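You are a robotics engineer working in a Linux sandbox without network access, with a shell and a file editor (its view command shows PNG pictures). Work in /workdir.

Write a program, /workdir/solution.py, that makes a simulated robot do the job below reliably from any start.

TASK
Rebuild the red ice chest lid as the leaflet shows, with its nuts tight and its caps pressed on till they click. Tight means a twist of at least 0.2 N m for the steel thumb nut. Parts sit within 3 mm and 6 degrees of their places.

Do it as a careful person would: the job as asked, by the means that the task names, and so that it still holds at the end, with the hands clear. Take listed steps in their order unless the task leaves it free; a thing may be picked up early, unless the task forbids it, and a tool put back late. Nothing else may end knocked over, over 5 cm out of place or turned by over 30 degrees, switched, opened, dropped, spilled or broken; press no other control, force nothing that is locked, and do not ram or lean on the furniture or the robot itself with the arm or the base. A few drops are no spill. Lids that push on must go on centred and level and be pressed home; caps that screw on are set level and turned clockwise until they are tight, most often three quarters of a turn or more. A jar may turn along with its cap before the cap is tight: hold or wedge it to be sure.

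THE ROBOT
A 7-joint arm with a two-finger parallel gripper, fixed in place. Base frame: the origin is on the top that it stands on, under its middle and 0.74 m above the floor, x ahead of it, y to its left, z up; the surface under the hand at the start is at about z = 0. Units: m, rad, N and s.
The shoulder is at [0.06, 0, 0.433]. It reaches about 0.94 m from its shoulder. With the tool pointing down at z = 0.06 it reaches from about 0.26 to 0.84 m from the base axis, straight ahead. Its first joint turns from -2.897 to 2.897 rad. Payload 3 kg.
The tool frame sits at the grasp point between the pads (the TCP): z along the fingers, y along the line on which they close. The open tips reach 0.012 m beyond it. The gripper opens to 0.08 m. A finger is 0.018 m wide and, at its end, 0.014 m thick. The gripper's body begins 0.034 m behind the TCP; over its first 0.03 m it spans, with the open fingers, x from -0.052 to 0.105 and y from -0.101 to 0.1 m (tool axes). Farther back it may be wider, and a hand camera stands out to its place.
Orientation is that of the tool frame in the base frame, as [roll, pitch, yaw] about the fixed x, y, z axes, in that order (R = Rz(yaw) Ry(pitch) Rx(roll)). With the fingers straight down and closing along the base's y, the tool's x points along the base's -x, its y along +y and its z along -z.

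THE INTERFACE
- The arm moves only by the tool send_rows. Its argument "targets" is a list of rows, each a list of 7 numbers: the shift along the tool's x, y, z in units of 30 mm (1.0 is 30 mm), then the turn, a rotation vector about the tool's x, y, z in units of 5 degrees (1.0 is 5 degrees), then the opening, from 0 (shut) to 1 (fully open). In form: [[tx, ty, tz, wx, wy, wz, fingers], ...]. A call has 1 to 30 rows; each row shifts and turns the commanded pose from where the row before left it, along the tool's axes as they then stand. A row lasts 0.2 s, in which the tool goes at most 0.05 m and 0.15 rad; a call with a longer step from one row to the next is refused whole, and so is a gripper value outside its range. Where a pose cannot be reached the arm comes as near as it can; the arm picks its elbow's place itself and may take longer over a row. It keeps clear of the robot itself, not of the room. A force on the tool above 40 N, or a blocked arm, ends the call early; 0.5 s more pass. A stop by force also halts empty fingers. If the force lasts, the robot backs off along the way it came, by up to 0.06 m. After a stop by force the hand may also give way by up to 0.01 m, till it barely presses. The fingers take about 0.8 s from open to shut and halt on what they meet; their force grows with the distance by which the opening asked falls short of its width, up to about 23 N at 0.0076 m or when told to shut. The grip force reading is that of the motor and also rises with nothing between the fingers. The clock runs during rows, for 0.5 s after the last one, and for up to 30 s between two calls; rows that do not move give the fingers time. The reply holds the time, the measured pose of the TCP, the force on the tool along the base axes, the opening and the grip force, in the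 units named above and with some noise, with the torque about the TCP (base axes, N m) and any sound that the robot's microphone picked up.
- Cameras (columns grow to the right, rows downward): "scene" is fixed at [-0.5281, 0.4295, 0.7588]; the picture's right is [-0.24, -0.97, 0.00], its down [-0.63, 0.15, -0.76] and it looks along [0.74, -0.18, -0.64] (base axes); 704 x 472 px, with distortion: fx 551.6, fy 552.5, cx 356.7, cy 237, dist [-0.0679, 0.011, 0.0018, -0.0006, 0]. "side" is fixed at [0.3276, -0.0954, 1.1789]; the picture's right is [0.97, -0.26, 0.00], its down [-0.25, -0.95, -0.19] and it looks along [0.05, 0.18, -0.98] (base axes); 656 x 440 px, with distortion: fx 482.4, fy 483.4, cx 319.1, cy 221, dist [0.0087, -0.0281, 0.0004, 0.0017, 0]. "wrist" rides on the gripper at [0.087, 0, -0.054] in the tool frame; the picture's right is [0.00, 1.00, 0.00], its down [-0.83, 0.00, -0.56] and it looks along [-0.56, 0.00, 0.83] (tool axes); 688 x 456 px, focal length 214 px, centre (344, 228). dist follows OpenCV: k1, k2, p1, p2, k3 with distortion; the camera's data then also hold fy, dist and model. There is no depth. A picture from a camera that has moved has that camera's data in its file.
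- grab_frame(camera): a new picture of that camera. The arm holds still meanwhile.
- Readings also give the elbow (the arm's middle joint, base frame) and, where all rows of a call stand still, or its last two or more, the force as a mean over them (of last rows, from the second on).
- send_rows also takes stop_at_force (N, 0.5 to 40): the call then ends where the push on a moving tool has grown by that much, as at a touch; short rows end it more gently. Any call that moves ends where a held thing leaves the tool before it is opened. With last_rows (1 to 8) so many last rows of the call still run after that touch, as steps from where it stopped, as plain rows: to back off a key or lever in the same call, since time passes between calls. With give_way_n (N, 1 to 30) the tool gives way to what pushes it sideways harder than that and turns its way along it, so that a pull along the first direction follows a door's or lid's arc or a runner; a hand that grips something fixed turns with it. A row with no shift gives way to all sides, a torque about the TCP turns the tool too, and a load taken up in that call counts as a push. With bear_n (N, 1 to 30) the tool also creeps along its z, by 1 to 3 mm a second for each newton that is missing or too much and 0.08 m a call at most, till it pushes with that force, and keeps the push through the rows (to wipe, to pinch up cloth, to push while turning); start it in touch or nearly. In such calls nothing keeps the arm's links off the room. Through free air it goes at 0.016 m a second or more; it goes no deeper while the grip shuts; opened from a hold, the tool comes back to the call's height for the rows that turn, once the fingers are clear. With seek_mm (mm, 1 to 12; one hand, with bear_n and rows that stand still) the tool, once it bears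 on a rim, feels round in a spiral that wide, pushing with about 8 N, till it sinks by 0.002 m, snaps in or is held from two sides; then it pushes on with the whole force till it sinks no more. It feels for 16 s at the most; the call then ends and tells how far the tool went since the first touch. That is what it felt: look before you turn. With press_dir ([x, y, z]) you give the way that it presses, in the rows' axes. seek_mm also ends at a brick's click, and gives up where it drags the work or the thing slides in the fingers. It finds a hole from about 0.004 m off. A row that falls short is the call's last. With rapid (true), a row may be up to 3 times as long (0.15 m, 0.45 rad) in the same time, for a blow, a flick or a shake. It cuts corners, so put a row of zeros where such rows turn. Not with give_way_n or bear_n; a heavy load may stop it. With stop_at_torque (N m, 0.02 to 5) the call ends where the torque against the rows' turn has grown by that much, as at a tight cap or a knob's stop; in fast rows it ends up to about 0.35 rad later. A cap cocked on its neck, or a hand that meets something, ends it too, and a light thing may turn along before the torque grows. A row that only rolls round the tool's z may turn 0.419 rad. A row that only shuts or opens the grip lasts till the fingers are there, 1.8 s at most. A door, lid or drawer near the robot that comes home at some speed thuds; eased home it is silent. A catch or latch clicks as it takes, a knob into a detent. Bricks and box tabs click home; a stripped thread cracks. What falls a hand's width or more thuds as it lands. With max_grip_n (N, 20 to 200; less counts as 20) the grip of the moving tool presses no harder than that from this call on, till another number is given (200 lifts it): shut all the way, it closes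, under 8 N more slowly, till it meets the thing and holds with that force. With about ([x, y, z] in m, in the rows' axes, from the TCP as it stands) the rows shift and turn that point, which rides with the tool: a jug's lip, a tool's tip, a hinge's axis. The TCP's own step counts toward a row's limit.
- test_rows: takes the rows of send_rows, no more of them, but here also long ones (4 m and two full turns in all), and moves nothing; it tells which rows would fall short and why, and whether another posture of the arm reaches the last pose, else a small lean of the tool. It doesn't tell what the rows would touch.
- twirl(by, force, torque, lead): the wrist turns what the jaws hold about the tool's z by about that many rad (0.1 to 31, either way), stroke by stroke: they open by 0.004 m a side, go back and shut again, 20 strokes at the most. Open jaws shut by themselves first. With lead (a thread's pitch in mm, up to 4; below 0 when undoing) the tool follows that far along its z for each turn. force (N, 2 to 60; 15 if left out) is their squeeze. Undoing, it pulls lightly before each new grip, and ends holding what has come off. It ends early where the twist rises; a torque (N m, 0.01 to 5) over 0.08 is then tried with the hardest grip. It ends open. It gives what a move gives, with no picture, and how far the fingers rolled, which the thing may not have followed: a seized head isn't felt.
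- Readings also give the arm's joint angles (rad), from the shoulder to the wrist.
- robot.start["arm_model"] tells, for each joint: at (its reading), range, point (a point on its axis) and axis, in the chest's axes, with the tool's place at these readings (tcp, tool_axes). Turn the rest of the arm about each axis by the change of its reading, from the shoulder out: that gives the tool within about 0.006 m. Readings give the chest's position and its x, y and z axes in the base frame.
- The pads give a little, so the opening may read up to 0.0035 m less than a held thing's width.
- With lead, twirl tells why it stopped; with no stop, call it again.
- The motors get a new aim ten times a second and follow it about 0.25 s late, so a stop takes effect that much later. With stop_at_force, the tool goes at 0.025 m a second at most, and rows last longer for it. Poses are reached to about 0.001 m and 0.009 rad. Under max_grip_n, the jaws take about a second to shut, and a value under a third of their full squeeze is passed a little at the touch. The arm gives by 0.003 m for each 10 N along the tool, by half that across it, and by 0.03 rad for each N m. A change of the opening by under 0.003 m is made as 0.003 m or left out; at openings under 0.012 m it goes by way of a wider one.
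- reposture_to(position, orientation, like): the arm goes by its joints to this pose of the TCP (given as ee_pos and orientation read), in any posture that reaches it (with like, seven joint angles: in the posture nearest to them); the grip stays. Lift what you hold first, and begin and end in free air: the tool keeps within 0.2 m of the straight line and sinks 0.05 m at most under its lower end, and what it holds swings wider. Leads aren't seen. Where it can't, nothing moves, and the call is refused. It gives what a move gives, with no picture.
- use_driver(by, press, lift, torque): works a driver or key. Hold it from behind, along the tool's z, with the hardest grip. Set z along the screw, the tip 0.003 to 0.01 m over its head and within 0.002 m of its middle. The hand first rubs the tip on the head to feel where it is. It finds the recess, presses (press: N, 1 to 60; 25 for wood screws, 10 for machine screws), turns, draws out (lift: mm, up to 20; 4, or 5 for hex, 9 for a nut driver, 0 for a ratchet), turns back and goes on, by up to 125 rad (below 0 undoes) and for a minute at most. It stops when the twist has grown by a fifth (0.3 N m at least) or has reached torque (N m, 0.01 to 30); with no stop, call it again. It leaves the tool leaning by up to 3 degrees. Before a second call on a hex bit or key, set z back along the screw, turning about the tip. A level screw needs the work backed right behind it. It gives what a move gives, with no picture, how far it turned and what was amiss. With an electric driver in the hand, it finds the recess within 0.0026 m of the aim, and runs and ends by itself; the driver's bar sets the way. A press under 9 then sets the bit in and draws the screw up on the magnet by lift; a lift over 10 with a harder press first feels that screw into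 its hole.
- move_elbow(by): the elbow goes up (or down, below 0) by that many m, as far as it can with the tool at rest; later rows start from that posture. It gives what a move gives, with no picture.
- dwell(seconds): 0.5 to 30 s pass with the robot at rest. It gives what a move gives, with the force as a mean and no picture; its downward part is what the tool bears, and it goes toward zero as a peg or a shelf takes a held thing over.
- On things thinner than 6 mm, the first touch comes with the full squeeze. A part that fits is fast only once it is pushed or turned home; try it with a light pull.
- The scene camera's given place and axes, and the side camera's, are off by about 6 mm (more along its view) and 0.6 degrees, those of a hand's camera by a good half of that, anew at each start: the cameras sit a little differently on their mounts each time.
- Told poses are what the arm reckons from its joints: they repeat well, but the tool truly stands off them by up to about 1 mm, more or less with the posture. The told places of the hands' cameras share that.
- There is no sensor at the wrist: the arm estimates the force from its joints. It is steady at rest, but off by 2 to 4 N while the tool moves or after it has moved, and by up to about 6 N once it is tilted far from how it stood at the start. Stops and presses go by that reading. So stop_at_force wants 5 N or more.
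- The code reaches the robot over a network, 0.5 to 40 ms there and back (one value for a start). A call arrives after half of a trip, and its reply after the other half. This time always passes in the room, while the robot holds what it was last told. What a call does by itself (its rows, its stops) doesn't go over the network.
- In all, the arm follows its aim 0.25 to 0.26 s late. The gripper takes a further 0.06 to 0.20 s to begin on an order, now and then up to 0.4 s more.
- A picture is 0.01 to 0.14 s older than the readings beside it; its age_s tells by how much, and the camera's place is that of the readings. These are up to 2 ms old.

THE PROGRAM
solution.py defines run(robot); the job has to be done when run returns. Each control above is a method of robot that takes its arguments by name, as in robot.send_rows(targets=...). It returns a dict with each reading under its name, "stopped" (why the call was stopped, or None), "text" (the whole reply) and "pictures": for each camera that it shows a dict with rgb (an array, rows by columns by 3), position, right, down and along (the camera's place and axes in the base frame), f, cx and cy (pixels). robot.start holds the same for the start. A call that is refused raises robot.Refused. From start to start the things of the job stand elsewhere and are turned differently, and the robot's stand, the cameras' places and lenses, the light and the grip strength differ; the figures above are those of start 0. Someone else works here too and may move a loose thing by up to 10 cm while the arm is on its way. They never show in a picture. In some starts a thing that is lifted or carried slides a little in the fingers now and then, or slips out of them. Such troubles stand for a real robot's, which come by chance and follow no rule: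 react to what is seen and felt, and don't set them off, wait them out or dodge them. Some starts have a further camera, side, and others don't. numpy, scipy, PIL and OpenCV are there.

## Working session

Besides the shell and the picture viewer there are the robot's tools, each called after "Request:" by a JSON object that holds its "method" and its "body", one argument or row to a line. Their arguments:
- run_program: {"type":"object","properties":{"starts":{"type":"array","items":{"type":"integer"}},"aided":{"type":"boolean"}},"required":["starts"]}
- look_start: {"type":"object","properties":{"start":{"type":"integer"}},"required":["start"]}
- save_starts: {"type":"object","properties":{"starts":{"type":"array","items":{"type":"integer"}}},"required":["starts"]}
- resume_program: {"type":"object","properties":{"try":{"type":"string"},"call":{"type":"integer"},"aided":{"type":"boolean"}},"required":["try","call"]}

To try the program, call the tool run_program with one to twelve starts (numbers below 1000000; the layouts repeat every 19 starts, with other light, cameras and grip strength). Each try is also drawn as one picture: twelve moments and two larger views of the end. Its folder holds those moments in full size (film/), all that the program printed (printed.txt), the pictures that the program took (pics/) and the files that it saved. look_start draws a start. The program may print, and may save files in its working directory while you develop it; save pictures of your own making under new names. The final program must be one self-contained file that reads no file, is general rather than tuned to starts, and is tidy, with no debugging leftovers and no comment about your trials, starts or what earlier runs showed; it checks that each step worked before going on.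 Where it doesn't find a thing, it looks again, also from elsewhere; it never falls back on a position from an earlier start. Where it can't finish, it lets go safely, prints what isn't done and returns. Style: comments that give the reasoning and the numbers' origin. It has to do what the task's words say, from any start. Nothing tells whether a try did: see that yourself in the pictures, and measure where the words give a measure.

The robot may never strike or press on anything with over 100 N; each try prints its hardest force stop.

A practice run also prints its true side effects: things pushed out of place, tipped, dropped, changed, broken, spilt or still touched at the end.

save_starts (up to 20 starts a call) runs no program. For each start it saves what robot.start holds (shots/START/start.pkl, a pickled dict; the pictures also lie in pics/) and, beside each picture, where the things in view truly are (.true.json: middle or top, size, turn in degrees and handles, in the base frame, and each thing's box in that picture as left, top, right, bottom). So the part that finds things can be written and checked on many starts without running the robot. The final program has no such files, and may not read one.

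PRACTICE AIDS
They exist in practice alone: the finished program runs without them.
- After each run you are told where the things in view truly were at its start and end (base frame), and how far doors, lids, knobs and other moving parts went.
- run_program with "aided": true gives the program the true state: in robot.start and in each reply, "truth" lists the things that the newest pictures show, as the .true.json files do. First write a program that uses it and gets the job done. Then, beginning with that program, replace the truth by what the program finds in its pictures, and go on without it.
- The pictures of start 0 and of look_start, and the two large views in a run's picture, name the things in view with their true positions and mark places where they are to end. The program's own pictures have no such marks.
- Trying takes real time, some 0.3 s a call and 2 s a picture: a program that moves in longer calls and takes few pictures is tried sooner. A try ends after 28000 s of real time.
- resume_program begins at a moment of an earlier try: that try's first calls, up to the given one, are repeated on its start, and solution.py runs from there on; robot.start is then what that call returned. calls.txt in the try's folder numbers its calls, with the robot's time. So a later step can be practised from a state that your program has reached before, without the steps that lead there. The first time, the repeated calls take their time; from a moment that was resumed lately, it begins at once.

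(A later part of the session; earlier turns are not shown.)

```bash
cd /workdir/dev; grep "FAIL\|DONE" mc/a.txt | tail -40; ps aux | grep t_dry | head; wc -l src/*; cat studies.py
```

```text
[  67s] DONE 0 270
[ 123s] DONE 2 271
agent    13134  0.0  0.0   4320  2640 ?        S    05:06   0:00 grep t_dry
    40 src/00_head.py
   110 src/10_geometry.py
   409 src/20_robot.py
   243 src/30_shapes.py
   272 src/40_vision.py
   195 src/45_finding.py
   539 src/50_bench.py
   536 src/60_hands.py
   496 src/70_job.py
    37 src/80_run.py
  2877 total
"""All recorded studies: (run, kind, pics, middle, merit, tilt, step, next line)."""
from data import *
import re,os
def all_studies():
    out=[]
    for d in sorted(glob.glob('/workdir/runs/02[2-9]_start*')+glob.glob('/workdir/runs/03*_start*')):
        if not os.path.exists(d+'/state.pkl'): continue
        name=os.path.basename(d); lines=open(d+'/log.txt').read().split('\n'); ks=[]; step=-1; spot=None; since=[]
        for i,line in enumerate(lines):
            if 'grab_frame pic' in line: since.append(int(line.split()[-1]))
            if line.startswith('# ====='): step+=1
            if line.startswith(('# spot','# change')): since=[]
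            m=re.match(r'# studied (.*) \[(.*)\] (\S+) tilt (\S+)',line)
            if m and len(since)>=2:
                nxt=next((l for l in lines[i+1:] if l.startswith(('# studied','# inspect','## '))),'')
                out.append(dict(run=name,kind=m[1],pics=since[-3:],middle=np.array(m[2].split(),float)*MM,merit=float(m[3]),tilt=float(m[4]),step=max(step,0),nxt=nxt[2:40]))
    return out
def bench_for(s,R):
    e=R.d['end']; b=Bench(); b.frame,b.nest=e['frame'],e['nest']; b.shell=R.pics[s['pics'][-1]]['shell']; b.mounted=STEPS[:s['step']]; return b
if __name__=='__main__':
    for i,s in enumerate(all_studies()): print(i,s['run'],s['kind'],s['pics'],(s['middle']/MM).round().astype(int),s['merit'],round(s['tilt']),s['nxt'])
```

```bash
cd /workdir/dev; cat src/40_vision.py
```

```text
# ---------------------------------------------------------------------------
# Seeing: pictures, and the fit of a shape's edges to them.
# ---------------------------------------------------------------------------

class Camera:
    """A lens at a pose whose axes are the picture's right, its down and the line of sight."""

    def __init__(self, picture):
        self.pose = shift(*picture["position"])
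        axes = np.stack([picture["right"], picture["down"], picture["along"]], 1)
        self.pose[:3, :3] = Rotation.from_matrix(axes).as_matrix()
        self.focal = np.array([picture["f"], picture.get("fy", picture["f"])], float)
        self.centre = np.array([picture["cx"], picture["cy"]], float)
        self.dist = np.array(picture.get("dist", np.zeros(5)), float)
        self.size = np.array(picture["rgb"].shape[1::-1])

    @property
    def eye(self):
        return self.pose[:3, 3]

    def project(self, points, pose=None):
        """Pixels of points; those behind the lens or far off its axis land outside the picture."""
        pose = self.pose if pose is None else pose
        local = (points - pose[:3, 3]) @ pose[:3, :3]
        flat = local[..., :2] / np.maximum(local[..., 2:], 1e-4)
        if self.dist.any():
            (k1, k2, p1, p2, k3), x, y = self.dist, flat[..., 0], flat[..., 1]
            r2 = np.minimum(x * x + y * y, 4.0)
            radial = 1 + r2 * (k1 + r2 * (k2 + r2 * k3))
            flat = np.stack([x * radial + 2 * p1 * x * y + p2 * (r2 + 2 * x * x),
                             y * radial + 2 * p2 * x * y + p1 * (r2 + 2 * y * y)], -1)
        return np.clip(flat * self.focal + self.centre, -3000, 3000)

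    def meets(self, pixels, z):
        """Where the pixels' rays meet the level z; far away if they point upward."""
        flat = cv2.undistortPoints(((pixels - self.centre) / self.focal).reshape(-1, 1, 2), np.eye(3), self.dist)
        rays = np.c_[flat[:, 0], np.ones(len(flat))].reshape(*pixels.shape[:-1], 3) @ self.pose[:3, :3].T
        return self.eye + rays * (z - self.eye[2]) / np.minimum(rays[..., 2:], -1e-3)


def sample(image, pixels, outside=0):
    """An image's values at pixels given as rows x columns x 2."""
    return cv2.remap(image, pixels.astype(np.float32), None, cv2.INTER_LINEAR, borderValue=[outside] * 3)


def paint(mask, pixels, value):
    """Fill the convex hull of the pixels, to a sixteenth of a pixel."""
    cv2.fillConvexPoly(mask, cv2.convexHull(np.rint(pixels * 16).astype(np.int32)), value, shift=4)


def past_hand(camera, opening):
    """The mask of pixels that look past the hand; `camera` stands in the tool frame.

    The outlines are those of the fingers and of the body's lower edge, 2 mm larger all round.
    """
    mask = np.ones(camera.size[::-1], np.uint8)
    for side in (-1, 1):
        pad = lattice((-11, 11), (-2, 16), (14, -8))
        root = np.vstack([pad[pad[:, 2] < 0], lattice((-14, 14), (0, 30), (-36,))])
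        for corners in (pad, root):
            paint(mask, camera.project((corners * MM + (0, opening / 2, 0)) * (1, side, 1)), 0)
    mask[int(camera.project(np.array([22 * MM, 0, -32 * MM]))[1]):] = 0
    return mask


class View(Camera):
    """A picture with its camera. `clear` marks the pixels that may be used, `screens` what is held.

    `doubt` is how far off it may show a place: 6 mm and 0.6 degrees at a metre, if uncalibrated.
    """

    def __init__(self, picture, mount=np.eye(4), clear=None, doubt=0.017, screens=()):
        super().__init__(picture)
        self.told, self.doubt, self.screens = self.pose, doubt, screens
        self.pose = self.told @ mount
        self.tool = self.posture = None   # of the arm, where it took the picture on purpose
        self.rgb = picture["rgb"].astype(np.float32)
        self.clear = np.ones(self.rgb.shape[:2], np.uint8) if clear is None else clear

    def shows(self, points, boxes=(), border=3):
        """Whether each point is in the picture, neither behind the hand nor behind a box."""
        clear = cv2.erode(self.clear, np.ones((2 * border + 1,) * 2, np.uint8), borderValue=0)
        shown = sample(clear, self.project(points)[None])[0] > 0
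        for box in (*boxes, *self.screens):
            shown &= ~box.hides(self.eye, points)
        return shown

    def table_mask(self, screens):
        """The usable pixels whose rays reach the table's level without meeting a box."""
        columns, rows = np.meshgrid(*[np.arange(2, size, 4) for size in self.size])
        ground = self.meets(np.stack([columns, rows], -1), 0)
        hidden = np.any([box.hides(self.eye, ground) for box in (*screens, *self.screens)], 0).astype(np.uint8)
        return self.clear * (cv2.resize(hidden * 255, tuple(self.size.tolist())) < 40)

    @cached_property
    def tones(self):
        return np.log(cv2.GaussianBlur(self.rgb, (0, 0), 0.7) + 3)

    @property
    def redness(self):
        """About 0.7 on the wooden table, lit or shaded, and 0.1 on the parts."""
        return self.tones[..., 0] - self.tones[..., 1]

    @property
    def blueness(self):
        return self.tones[..., 2] - self.tones[..., 0]


class EdgeFit:
    """Moves a pose until the edges of a shape lie on edges in the pictures.

    `edges(view, pose)` gives rows of (point, tangent, outward normal) in the thing's own frame.
    `spread` tells for each of the six ways to move (about `pivot`) how far off the pose may be.
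    With `bright`, the thing is known to be brighter than what lies outward of its edges.
    The tool stands up to 1 mm off its told pose, so each of several views may slip a little.
    """

    STEP = 0.25  # pixels between the samples across an edge
    PLAY = 1.0   # pixels by which a view typically slips: 0.7 mm at 0.15 m

    def __init__(self, views, edges, pose, spread, bright=False, pivot=None):
        self.views, self.edges, self.bright = views, edges, bright
        self.free = np.flatnonzero(spread)
        self.spread = np.array(spread, float)[self.free]
        self.pivot = pose if pivot is None else pivot
        self.rest = inverse(self.pivot) @ pose
        self.change = np.zeros(len(self.free))   # in units of the spread
        self.play, self.slips = self.PLAY * (len(views) > 1), np.zeros((len(views), 2))   # in units of the play
        self.support, self.count, self.matches = 0.0, 0, []
        self.search()
        for _ in range(3):
            self.refine()
        self.pose = self.moved(self.change)

    def moved(self, change):
        six = np.zeros(6)
        six[self.free] = change * self.spread
        return self.pivot @ nudge(six) @ self.rest

    def linearise(self, view):
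        """Edge points, their pixels and normals there, and how the free moves shift them."""
        pose = self.moved(self.change)
        rows = self.edges(view, pose)
        points = rows[:, 0]
        pixels = view.project(carry(pose, points))
        along, outward = (view.project(carry(pose, points + rows[:, k] * 0.2 * MM)) - pixels for k in (1, 2))
        normals = unit(along[:, ::-1] * (1, -1))
        normals *= np.where((normals * outward).sum(1) < 0, -1, 1)[:, None]
        shifts = [((view.project(carry(self.moved(self.change + 0.01 * way), points)) - pixels) * normals).sum(1)
                  for way in np.eye(len(self.free))]
        return points, pixels, normals, np.stack(shifts, 1) / 0.01

    def strengths(self, view, pixels, normals, reach):
        """How clear an edge is (0 to 1) at each offset, up to `reach` pixels, along each normal."""
        offsets = np.arange(-reach - 2, reach + 2.01, self.STEP)
        line = pixels[:, None] + offsets[:, None] * normals[:, None]
        along = (normals[:, ::-1] * (1, -1))[:, None]
        profile = sum(sample(view.rgb, line + k * along) for k in (-1.5, -0.5, 0.5, 1.5)) / 4
        slope = gaussian_filter1d(profile, 0.6 / self.STEP, axis=1, order=1) / self.STEP
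        slope = np.maximum(-slope[..., 1], 0) * 1.7 if self.bright else np.linalg.norm(slope, axis=-1)
        cut = int(2 / self.STEP)
        # Grain and wood texture give 2 to 4 grey levels a pixel, a part's outline 10 and more.
        return (slope / (slope + 10))[:, cut:-cut]

    def search(self):
        """Try a grid over the three freest moves, then one over each slip, so that the fit starts on the right edges."""
        found = [(k, view, *self.linearise(view)[1:]) for k, view in enumerate(self.views)]
        found = [item for item in found if len(item[2])]
        if not found:
            return
        effect = np.percentile(np.abs(np.vstack([item[4] for item in found])), 90, axis=0)
        counts = np.where(effect >= np.sort(effect)[-3:][0], np.clip(np.ceil(effect), 1, 10), 0).astype(int)
        grid = lattice(*[np.arange(-count, count + 1) / max(count, 1) for count in counts])
        blur, reach = max(0.5, (effect / np.maximum(counts, 1))[counts > 0].max() / 2), int(min(effect.sum() + 3, 60))
        strengths = {k: gaussian_filter1d(self.strengths(view, pixels, normals, reach), blur / self.STEP, axis=1)
                     for k, view, pixels, normals, _ in found}

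        def score(k, offsets):
            index = np.rint((offsets + reach) / self.STEP).astype(int).clip(0, strengths[k].shape[1] - 1)
            return strengths[k][np.arange(offsets.shape[1]), index].sum(1)

        def best(options, scores):
            return options[np.argmax(scores * (1 - 0.02 * (options ** 2).sum(1)))]

        self.change = best(grid, sum(score(k, grid @ shifts.T) for k, *_, shifts in found))
        slips = lattice(*[np.arange(-2, 2.1, 0.5)] * 2)
        for k, *_, normals, shifts in found if self.play else ():
            self.slips[k] = best(slips, score(k, shifts @ self.change + self.play * slips @ normals.T))

    def refine(self, reach=2):
        """Match each point with the clearest edge near it and solve for the least robust error."""
        self.matches, parts = [], []
        for k, view in enumerate(self.views):
            points, pixels, normals, shifts = self.linearise(view)
            if not len(points):
                continue
            pixels = pixels + self.play * self.slips[k]
            strength = self.strengths(view, pixels, normals, reach)
            peak, rows = strength[:, 1:-1].argmax(1) + 1, np.arange(len(points))
            before, best, after = (strength[rows, peak + side] for side in (-1, 0, 1))
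            weight = np.where((best >= before) & (best >= after) & (best > 0.2), best, 0)
            between = np.clip(0.5 * (before - after) / np.minimum(before - 2 * best + after, -1e-9), -1, 1)
            offsets = (peak + between) * self.STEP - reach
            parts.append((np.c_[shifts, np.kron(np.eye(len(self.views))[k], self.play * normals)], offsets, weight))
            good = weight > 0
            self.matches.append((view, points[good], (pixels + offsets[:, None] * normals)[good], normals[good]))
        if not parts:
            self.support, self.count = 0.0, 0
            return
        shifts, offsets, weight = (np.concatenate(column) for column in zip(*parts))
        state = np.append(self.change, self.slips)
        step = np.zeros(len(state))
        for _ in range(6):
            trust = weight / (1 + ((offsets - shifts @ step) / 0.6) ** 2)
            normal = shifts.T @ (shifts * trust[:, None]) + np.eye(len(step))
            step = np.linalg.solve(normal, shifts.T @ (trust * offsets) - state)
        self.change, slips = np.split(state + step, [len(self.free)])
        self.slips = slips.reshape(-1, 2)
        self.count = int(((weight > 0) & (np.abs(offsets - shifts @ step) < 0.8)).sum())
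        self.support = self.count / len(offsets)


def calibrate(matches, mount, shell):
    """The hand camera's true place on its mount, and the shell's pose, from matched edges.

    Views from several sides part the two; the deck's known height fixes the scale.
    """
    def errors(x):
        moved, pose = nudge(x[:6] * MM), shell @ level(*x[6:] * MM)
        misses = [((view.project(carry(pose, points), view.told @ moved) - pixels) * normals).sum(1)
                  for view, points, pixels, normals in matches]
        return np.concatenate(misses + [x[:3] / 8, x[3:6] / 12])  # twice the mount's stated errors

    first = np.r_[mount[:3, 3], Rotation.from_matrix(mount[:3, :3]).as_rotvec(), 0, 0, 0] / MM
    x = least_squares(errors, first, loss="soft_l1", f_scale=0.3, diff_step=None, max_nfev=25).x
    return nudge(x[:6] * MM), shell @ level(*x[6:] * MM)


def contrast(image):
    """Local contrast, clipped so that no one bright thing outweighs a pattern."""
    return np.clip(image - cv2.GaussianBlur(image, (0, 0), 5), -0.15, 0.15)


def shell_guesses(views, cell=4 * MM):
    """Likely poses of the shell, the best first: its pale deck and darker pockets seen from above."""
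    xs = np.arange(-0.9, 0.9, cell)
    ground = np.stack([*np.meshgrid(xs, xs), np.full((len(xs),) * 2, DECK)], -1)
    maps = []
    for view in views:
        pixels = view.project(ground)
        seen = cv2.erode(sample(view.clear, pixels), np.ones((9, 9), np.uint8))
        maps.append(contrast(np.log(sample(view.rgb, pixels)[..., 1] + 4)) * seen)
    u, v = np.meshgrid(*[np.arange(-0.2, 0.2 + cell / 2, cell)] * 2)
    found = []
    for yaw in np.arange(0, 180, 3) * DEG:
        x, y = np.abs(u * np.cos(yaw) + v * np.sin(yaw)), np.abs(v * np.cos(yaw) - u * np.sin(yaw))
        pattern = ((x < SHELL_SIZE[0]) & (y < SHELL_SIZE[1])).astype(np.float32)
        for middle, length in POCKETS:
            pattern[(np.abs(x - middle) < POCKET_WIDTH / 2) & (y < length / 2)] = 0.6
        pattern = contrast(pattern)
        score = sum(np.maximum(cv2.filter2D(image, -1, pattern), 0) for image in maps) / (pattern ** 2).sum()
        for _ in range(3):
            _, best, _, (column, row) = cv2.minMaxLoc(score)
            found.append((best, level(xs[column], xs[row], yaw)))
            cv2.circle(score, (column, row), 12, 0, -1)
    guesses = []
    for _, pose in sorted(found, key=lambda item: -item[0]):
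        if all(apart(pose, other) > 0.05 for other in guesses):
            guesses.append(pose)
    return guesses
```

```bash
cd /workdir/dev; cat src/45_finding.py
```

```text
def part_edges(kind, screens=()):
    """For EdgeFit: the edges of a part that show in a view."""
    def edges(view, pose):
        rows = SHAPES[kind].edges(carry(inverse(pose), [view.eye])[0])
        return rows[view.shows(carry(pose, rows[:, 0]), [*STAND, *screens])]
    return edges


def swing_of(part, doubt):
    """The turn that moves a part's rim by `doubt`, 12 degrees at most; none for an upright drum."""
    return min(12 * DEG, doubt / part.shape.radius) if PERIOD[part.kind] or abs(part.pose[2, 2]) < 0.999 else 0


def fit_part(views, part, doubt, screens=(), rise=0.0, lean=0.0):
    """Fit a part that may have slid by `doubt`, and may lie higher or lower and lean otherwise."""
    return EdgeFit(views, part_edges(part.kind, screens), part.pose,
                   (doubt, doubt, rise, lean, lean, swing_of(part, doubt)), pivot=shift(*part.middle))


def ways_to_lie(kind, spot, doubt, boxes):
    """A part on each face that it can rest on, turned all round, and lowered at a spot onto upright boxes."""
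    shape = SHAPES[kind]
    leans = {"nut": [(0, 0), (35, 0), (66, 0), (90, 0), (135, 0), (180, 0)],   # at 66 degrees it rests on both rims
             "cap": [(0, 0), (90, 0), (180, 0)], "liner": [(0, 0)],
             "long foam": [(0, 0), (25, 0), (0, 40), (0, 90), (90, 0)],
             "hinge": [(0, 0), (180, 0), (90, 0), (-90, 0), (0, 90), (0, -90), (30, 0), (-30, 0), (0, 30), (0, -30)]}
    for lean in leans.get(kind, leans["long foam" if "foam" in kind else "hinge"]):
        pose = turn(*np.array(lean) * DEG) @ shift(*-shape.middle)
        step = 2 * swing_of(Part(kind, pose), doubt) or 2 * np.pi
        for yaw in np.arange(0, (PERIOD[kind] if lean == (0, 0) else 0) or 2 * np.pi, step):
            part = Part(kind, level(*spot[:2], yaw) @ pose, 1.0)
            # Only what is under its inner half surely bears it.
            under = carry(part.pose, shape.middle + (shape.spheres[:, :3] - shape.middle) / 2)
            tops = [box.corners()[:, 2].max() for box in boxes if (np.abs(box.local(under)[:, :2]) < box.half[:2]).all(1).any()]
            yield part.within(shift(z=max(tops) - carry(part.pose, shape.corners)[:, 2].min()))


def ways_to_sit(seat):
    """An oblong part in its seat, and with each of its sides caught on a rim or stud, 17 mm higher."""
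    width, length, _ = np.arctan(17 * MM / np.ptp(seat.shape.corners, axis=0))
    for lean in (turn(), turn(x=length), turn(x=-length), turn(y=width), turn(y=-width)):
        yield Part(seat.kind, seat.pose @ shift(z=-carry(lean, seat.shape.corners)[:, 2].min()) @ lean, 1.0)


def likeness(view, kind, deck_colour):
    """How far (0 to 1) each pixel has the colour of a kind of part, rather than that of the table."""
    red, green, blue = deck_colour
    if "foam" in kind:   # log(blue / red) lies 0.6 above the deck's on foam, and below it on wood
        return np.clip((view.blueness - np.log(blue / red) - 0.1) / 0.2, 0, 1).astype(np.float32)
    # On wood log(red / green) lies about 0.6 above the deck's. Gloss and knots are paler, but unlike
    # the parts they keep over a third of the wood's surplus of red.
    pale = (np.log(red / green) + 0.28 - view.redness) / 0.16
    surplus = np.exp(view.tones[..., 0]) - np.exp(view.tones[..., 1]) * red / green
    wood = np.median(np.append(surplus[(pale < 0) & (view.clear > 0)], 30))
    return np.clip(np.minimum(pale, (0.38 - surplus / wood) / 0.24), 0, 1).astype(np.float32)


def colour_of_top(views, part, deck_colour):
    """How far the middle of a flat part's top has the part's colour, in the view that shows it best."""
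    ring = carry(part.pose, np.c_[circle(6 * MM, sides=8), np.full(8, LEVELS[part.kind][-1])])
    return max(sample(likeness(view, part.kind, deck_colour), view.project(ring)[None]).mean() for view in views)


def fit_stray(views, kind, guesses, doubt, screens, deck_colour):
    """The part that best explains the views, among the guesses and what lies near them.

    Its merit is the share of its edges that are found, less where few show or the colour is wrong.
    """
    images = [likeness(view, kind, deck_colour) for view in views]
    shape = SHAPES[kind]
    inner = shape.middle + 0.6 * (shape.spheres[:, :3] - shape.middle)

    def better(part, *spread):
        fit = fit_part(views, part, spread[0], screens, *spread[1:])
        points = carry(fit.pose, inner)
        colour = np.concatenate([sample(image, view.project(points)[None])[0][view.shows(points, [*STAND, *screens])]
                                 for view, image in zip(views, images)] + [[0]]).mean()
        return Part(kind, fit.pose, fit.support * min(1, fit.count / 40) * min(1, colour / 0.85))

    parts = [better(guess, doubt, 4 * MM * guess.awry) for guess in guesses]
    lean = min(20 * DEG, 0.015 / shape.radius)
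    for keep, scale in ((8, 1), (4, 0.7), (2, 0.4)):
        parts = sorted(parts, key=lambda part: -part.merit)[:keep]
        parts = [max(part, better(part, 4 * MM * scale, 5 * MM * scale, lean * scale), key=lambda part: part.merit)
                 for part in parts]
    return max(parts, key=lambda part: part.merit)


def by_its_bore(views, part):
    """The pose of a part; a cap is turned end for end if its bore shows on the wrong one.

    The bore has a fifth of the brightness of the rim round it, and the domed top is even.
    """
    flipped, vote = part.pose @ shift(z=part.shape.height) @ turn(x=np.pi), 0.0
    face = np.vstack([(0, 0, 0), np.c_[circle(6 * MM, sides=8), np.zeros(8)]])
    for view, (end, sign) in product(views, ((part.pose, 1), (flipped, -1))):
        facing, points = end[:3, 2] @ unit(end[:3, 3] - view.eye), carry(end, face)
        if part.kind == "cap" and facing > 0.3 and view.shows(points, STAND).all():
            grey = sample(view.rgb, view.project(points)[None])[0].mean(1) + 1
            vote += sign * facing * (0.6 - min(1, grey[0] / np.median(grey[1:])))
    return flipped if vote < 0 else part.pose


def changes(before, after):
    """How clearly (0 to 1) each pixel has changed, beyond what exposure or a pixel's shift explains."""
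    old, near = before.tones + np.median(after.tones - before.tones), np.ones((3, 3), np.uint8)
    excess = np.maximum(after.tones - cv2.dilate(old, near), cv2.erode(old, near) - after.tones).max(-1)
    return np.clip((excess - 0.05) / 0.1, 0, 1).astype(np.float32)


class Plan:
    """A stretch of table seen from above, merged from several views.

    Each view is thrown onto the levels of a part's top and bottom. What is not wood on both, in
    most views, is a footprint; gloss and knots in the wood move from view to view and drop out.
    """

    CELL = 2 * MM

    def __init__(self, views, frame, low, high, deck_colour, screens, foreign):
        """`screens` may stand between the cameras and the table; no part has its middle in the box `foreign`."""
        self.views, self.frame, self.low, self.deck_colour = views, frame, np.array(low), deck_colour
        x, y = np.meshgrid(*[np.arange(a, b, self.CELL) for a, b in zip(low, high)])
        self.ground = carry(frame, np.stack([x, y, 0 * x], -1))
        self.free, self.ours = np.ones(x.shape, np.uint8), foreign.distance(self.ground) > 0.01
        self.masks, self.weights = [view.table_mask(screens) for view in views], []
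        for view in views:   # near and steep views count most
            distance = np.linalg.norm(self.ground - view.eye, axis=-1)
            self.weights.append((view.eye[2] / distance ** 2) ** 2 * (distance < 0.55))

    def exclude(self, box):
        paint(self.free, (carry(inverse(self.frame), box.corners())[:, :2] - self.low) / self.CELL, 0)

    def merge(self, images, levels):
        """The weighted mean over the views of the least value on the levels; 0.25 where unseen."""
        total, weight = 0.25e-3, 1e-3
        for view, image, mask, share in zip(self.views, images, self.masks, self.weights):
            pixels = [view.project(self.ground + (0, 0, z)) for z in levels]
            share = share * np.min([sample(mask, place) for place in pixels], 0)
            total = total + share * np.min([sample(image, place) for place in pixels], 0)
            weight = weight + share
        return (total / weight).astype(np.float32)

    def footprints(self, kind, levels):
        return self.merge([likeness(view, kind, self.deck_colour) for view in self.views], levels)

    def pattern(self, kind, yaw):
        """A footprint (sum 1) with a 6 mm ring round it (sum -1)."""
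        shape = SHAPES[kind]
        half = int(shape.radius / self.CELL) + 6
        fine = np.zeros((4 * (2 * half + 1),) * 2, np.uint8)
        for solid in shape.solids:
            paint(fine, 4 * (carry(turn(z=yaw), solid.corners)[:, :2] / self.CELL + half) + 1.5, 1)
        ring = cv2.dilate(fine, cv2.getStructuringElement(cv2.MORPH_ELLIPSE, (25, 25))) - fine
        inside, ring = (cv2.resize(image.astype(np.float32), None, fx=0.25, fy=0.25, interpolation=cv2.INTER_AREA)
                        for image in (fine, ring))
        return inside / inside.sum() - ring / ring.sum()

    def match(self, kind, levels):
        """For each cell the best score of the kind's pattern, and its turn."""
        image = self.footprints(kind, levels) * self.free
        yaws = np.arange(0, PERIOD[kind] + 0.01, (3 if kind == "liner" else 7.5) * DEG)
        scores = np.array([cv2.filter2D(image, -1, self.pattern(kind, yaw), borderType=cv2.BORDER_REPLICATE)
                           for yaw in yaws])
        return scores.max(0), yaws[scores.argmax(0)]

    def best(self, kind, scores, yaws):
        scores = scores * self.free * self.ours
        cell = np.unravel_index(scores.argmax(), scores.shape)
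        x, y = self.low + np.array(cell[::-1]) * self.CELL
        return Part(kind, self.frame @ level(x, y, yaws[cell]), scores[cell])

    def parts(self):
        """All that looks like a part. Large ones go first, as a small pattern also fits their corners."""
        found = []
        for rivals in RIVALS:
            matches = {kind: self.match(kind, LEVELS[kind]) for kind in rivals}
            while True:
                part = max((self.best(kind, *matches[kind]) for kind in rivals), key=lambda part: part.merit)
                if part.merit < 0.42:   # real parts score 0.55 to 0.9
                    break
                found.append(part)
                self.exclude(part.box(3 * MM))
        return found

    def likely_spots(self, kind):
        """Where a part of a kind may lie, however turned: its pattern is tried at half its height."""
        matches = self.match(kind, (min(SHAPES[kind].height, 0.022) / 2,))
        for _ in range(3):
            part = self.best(kind, *matches)
            note("spot", part.middle, round(float(part.merit), 2))
            if part.merit > 0.2:
                yield part.middle
            self.exclude(part.box(8 * MM))
```

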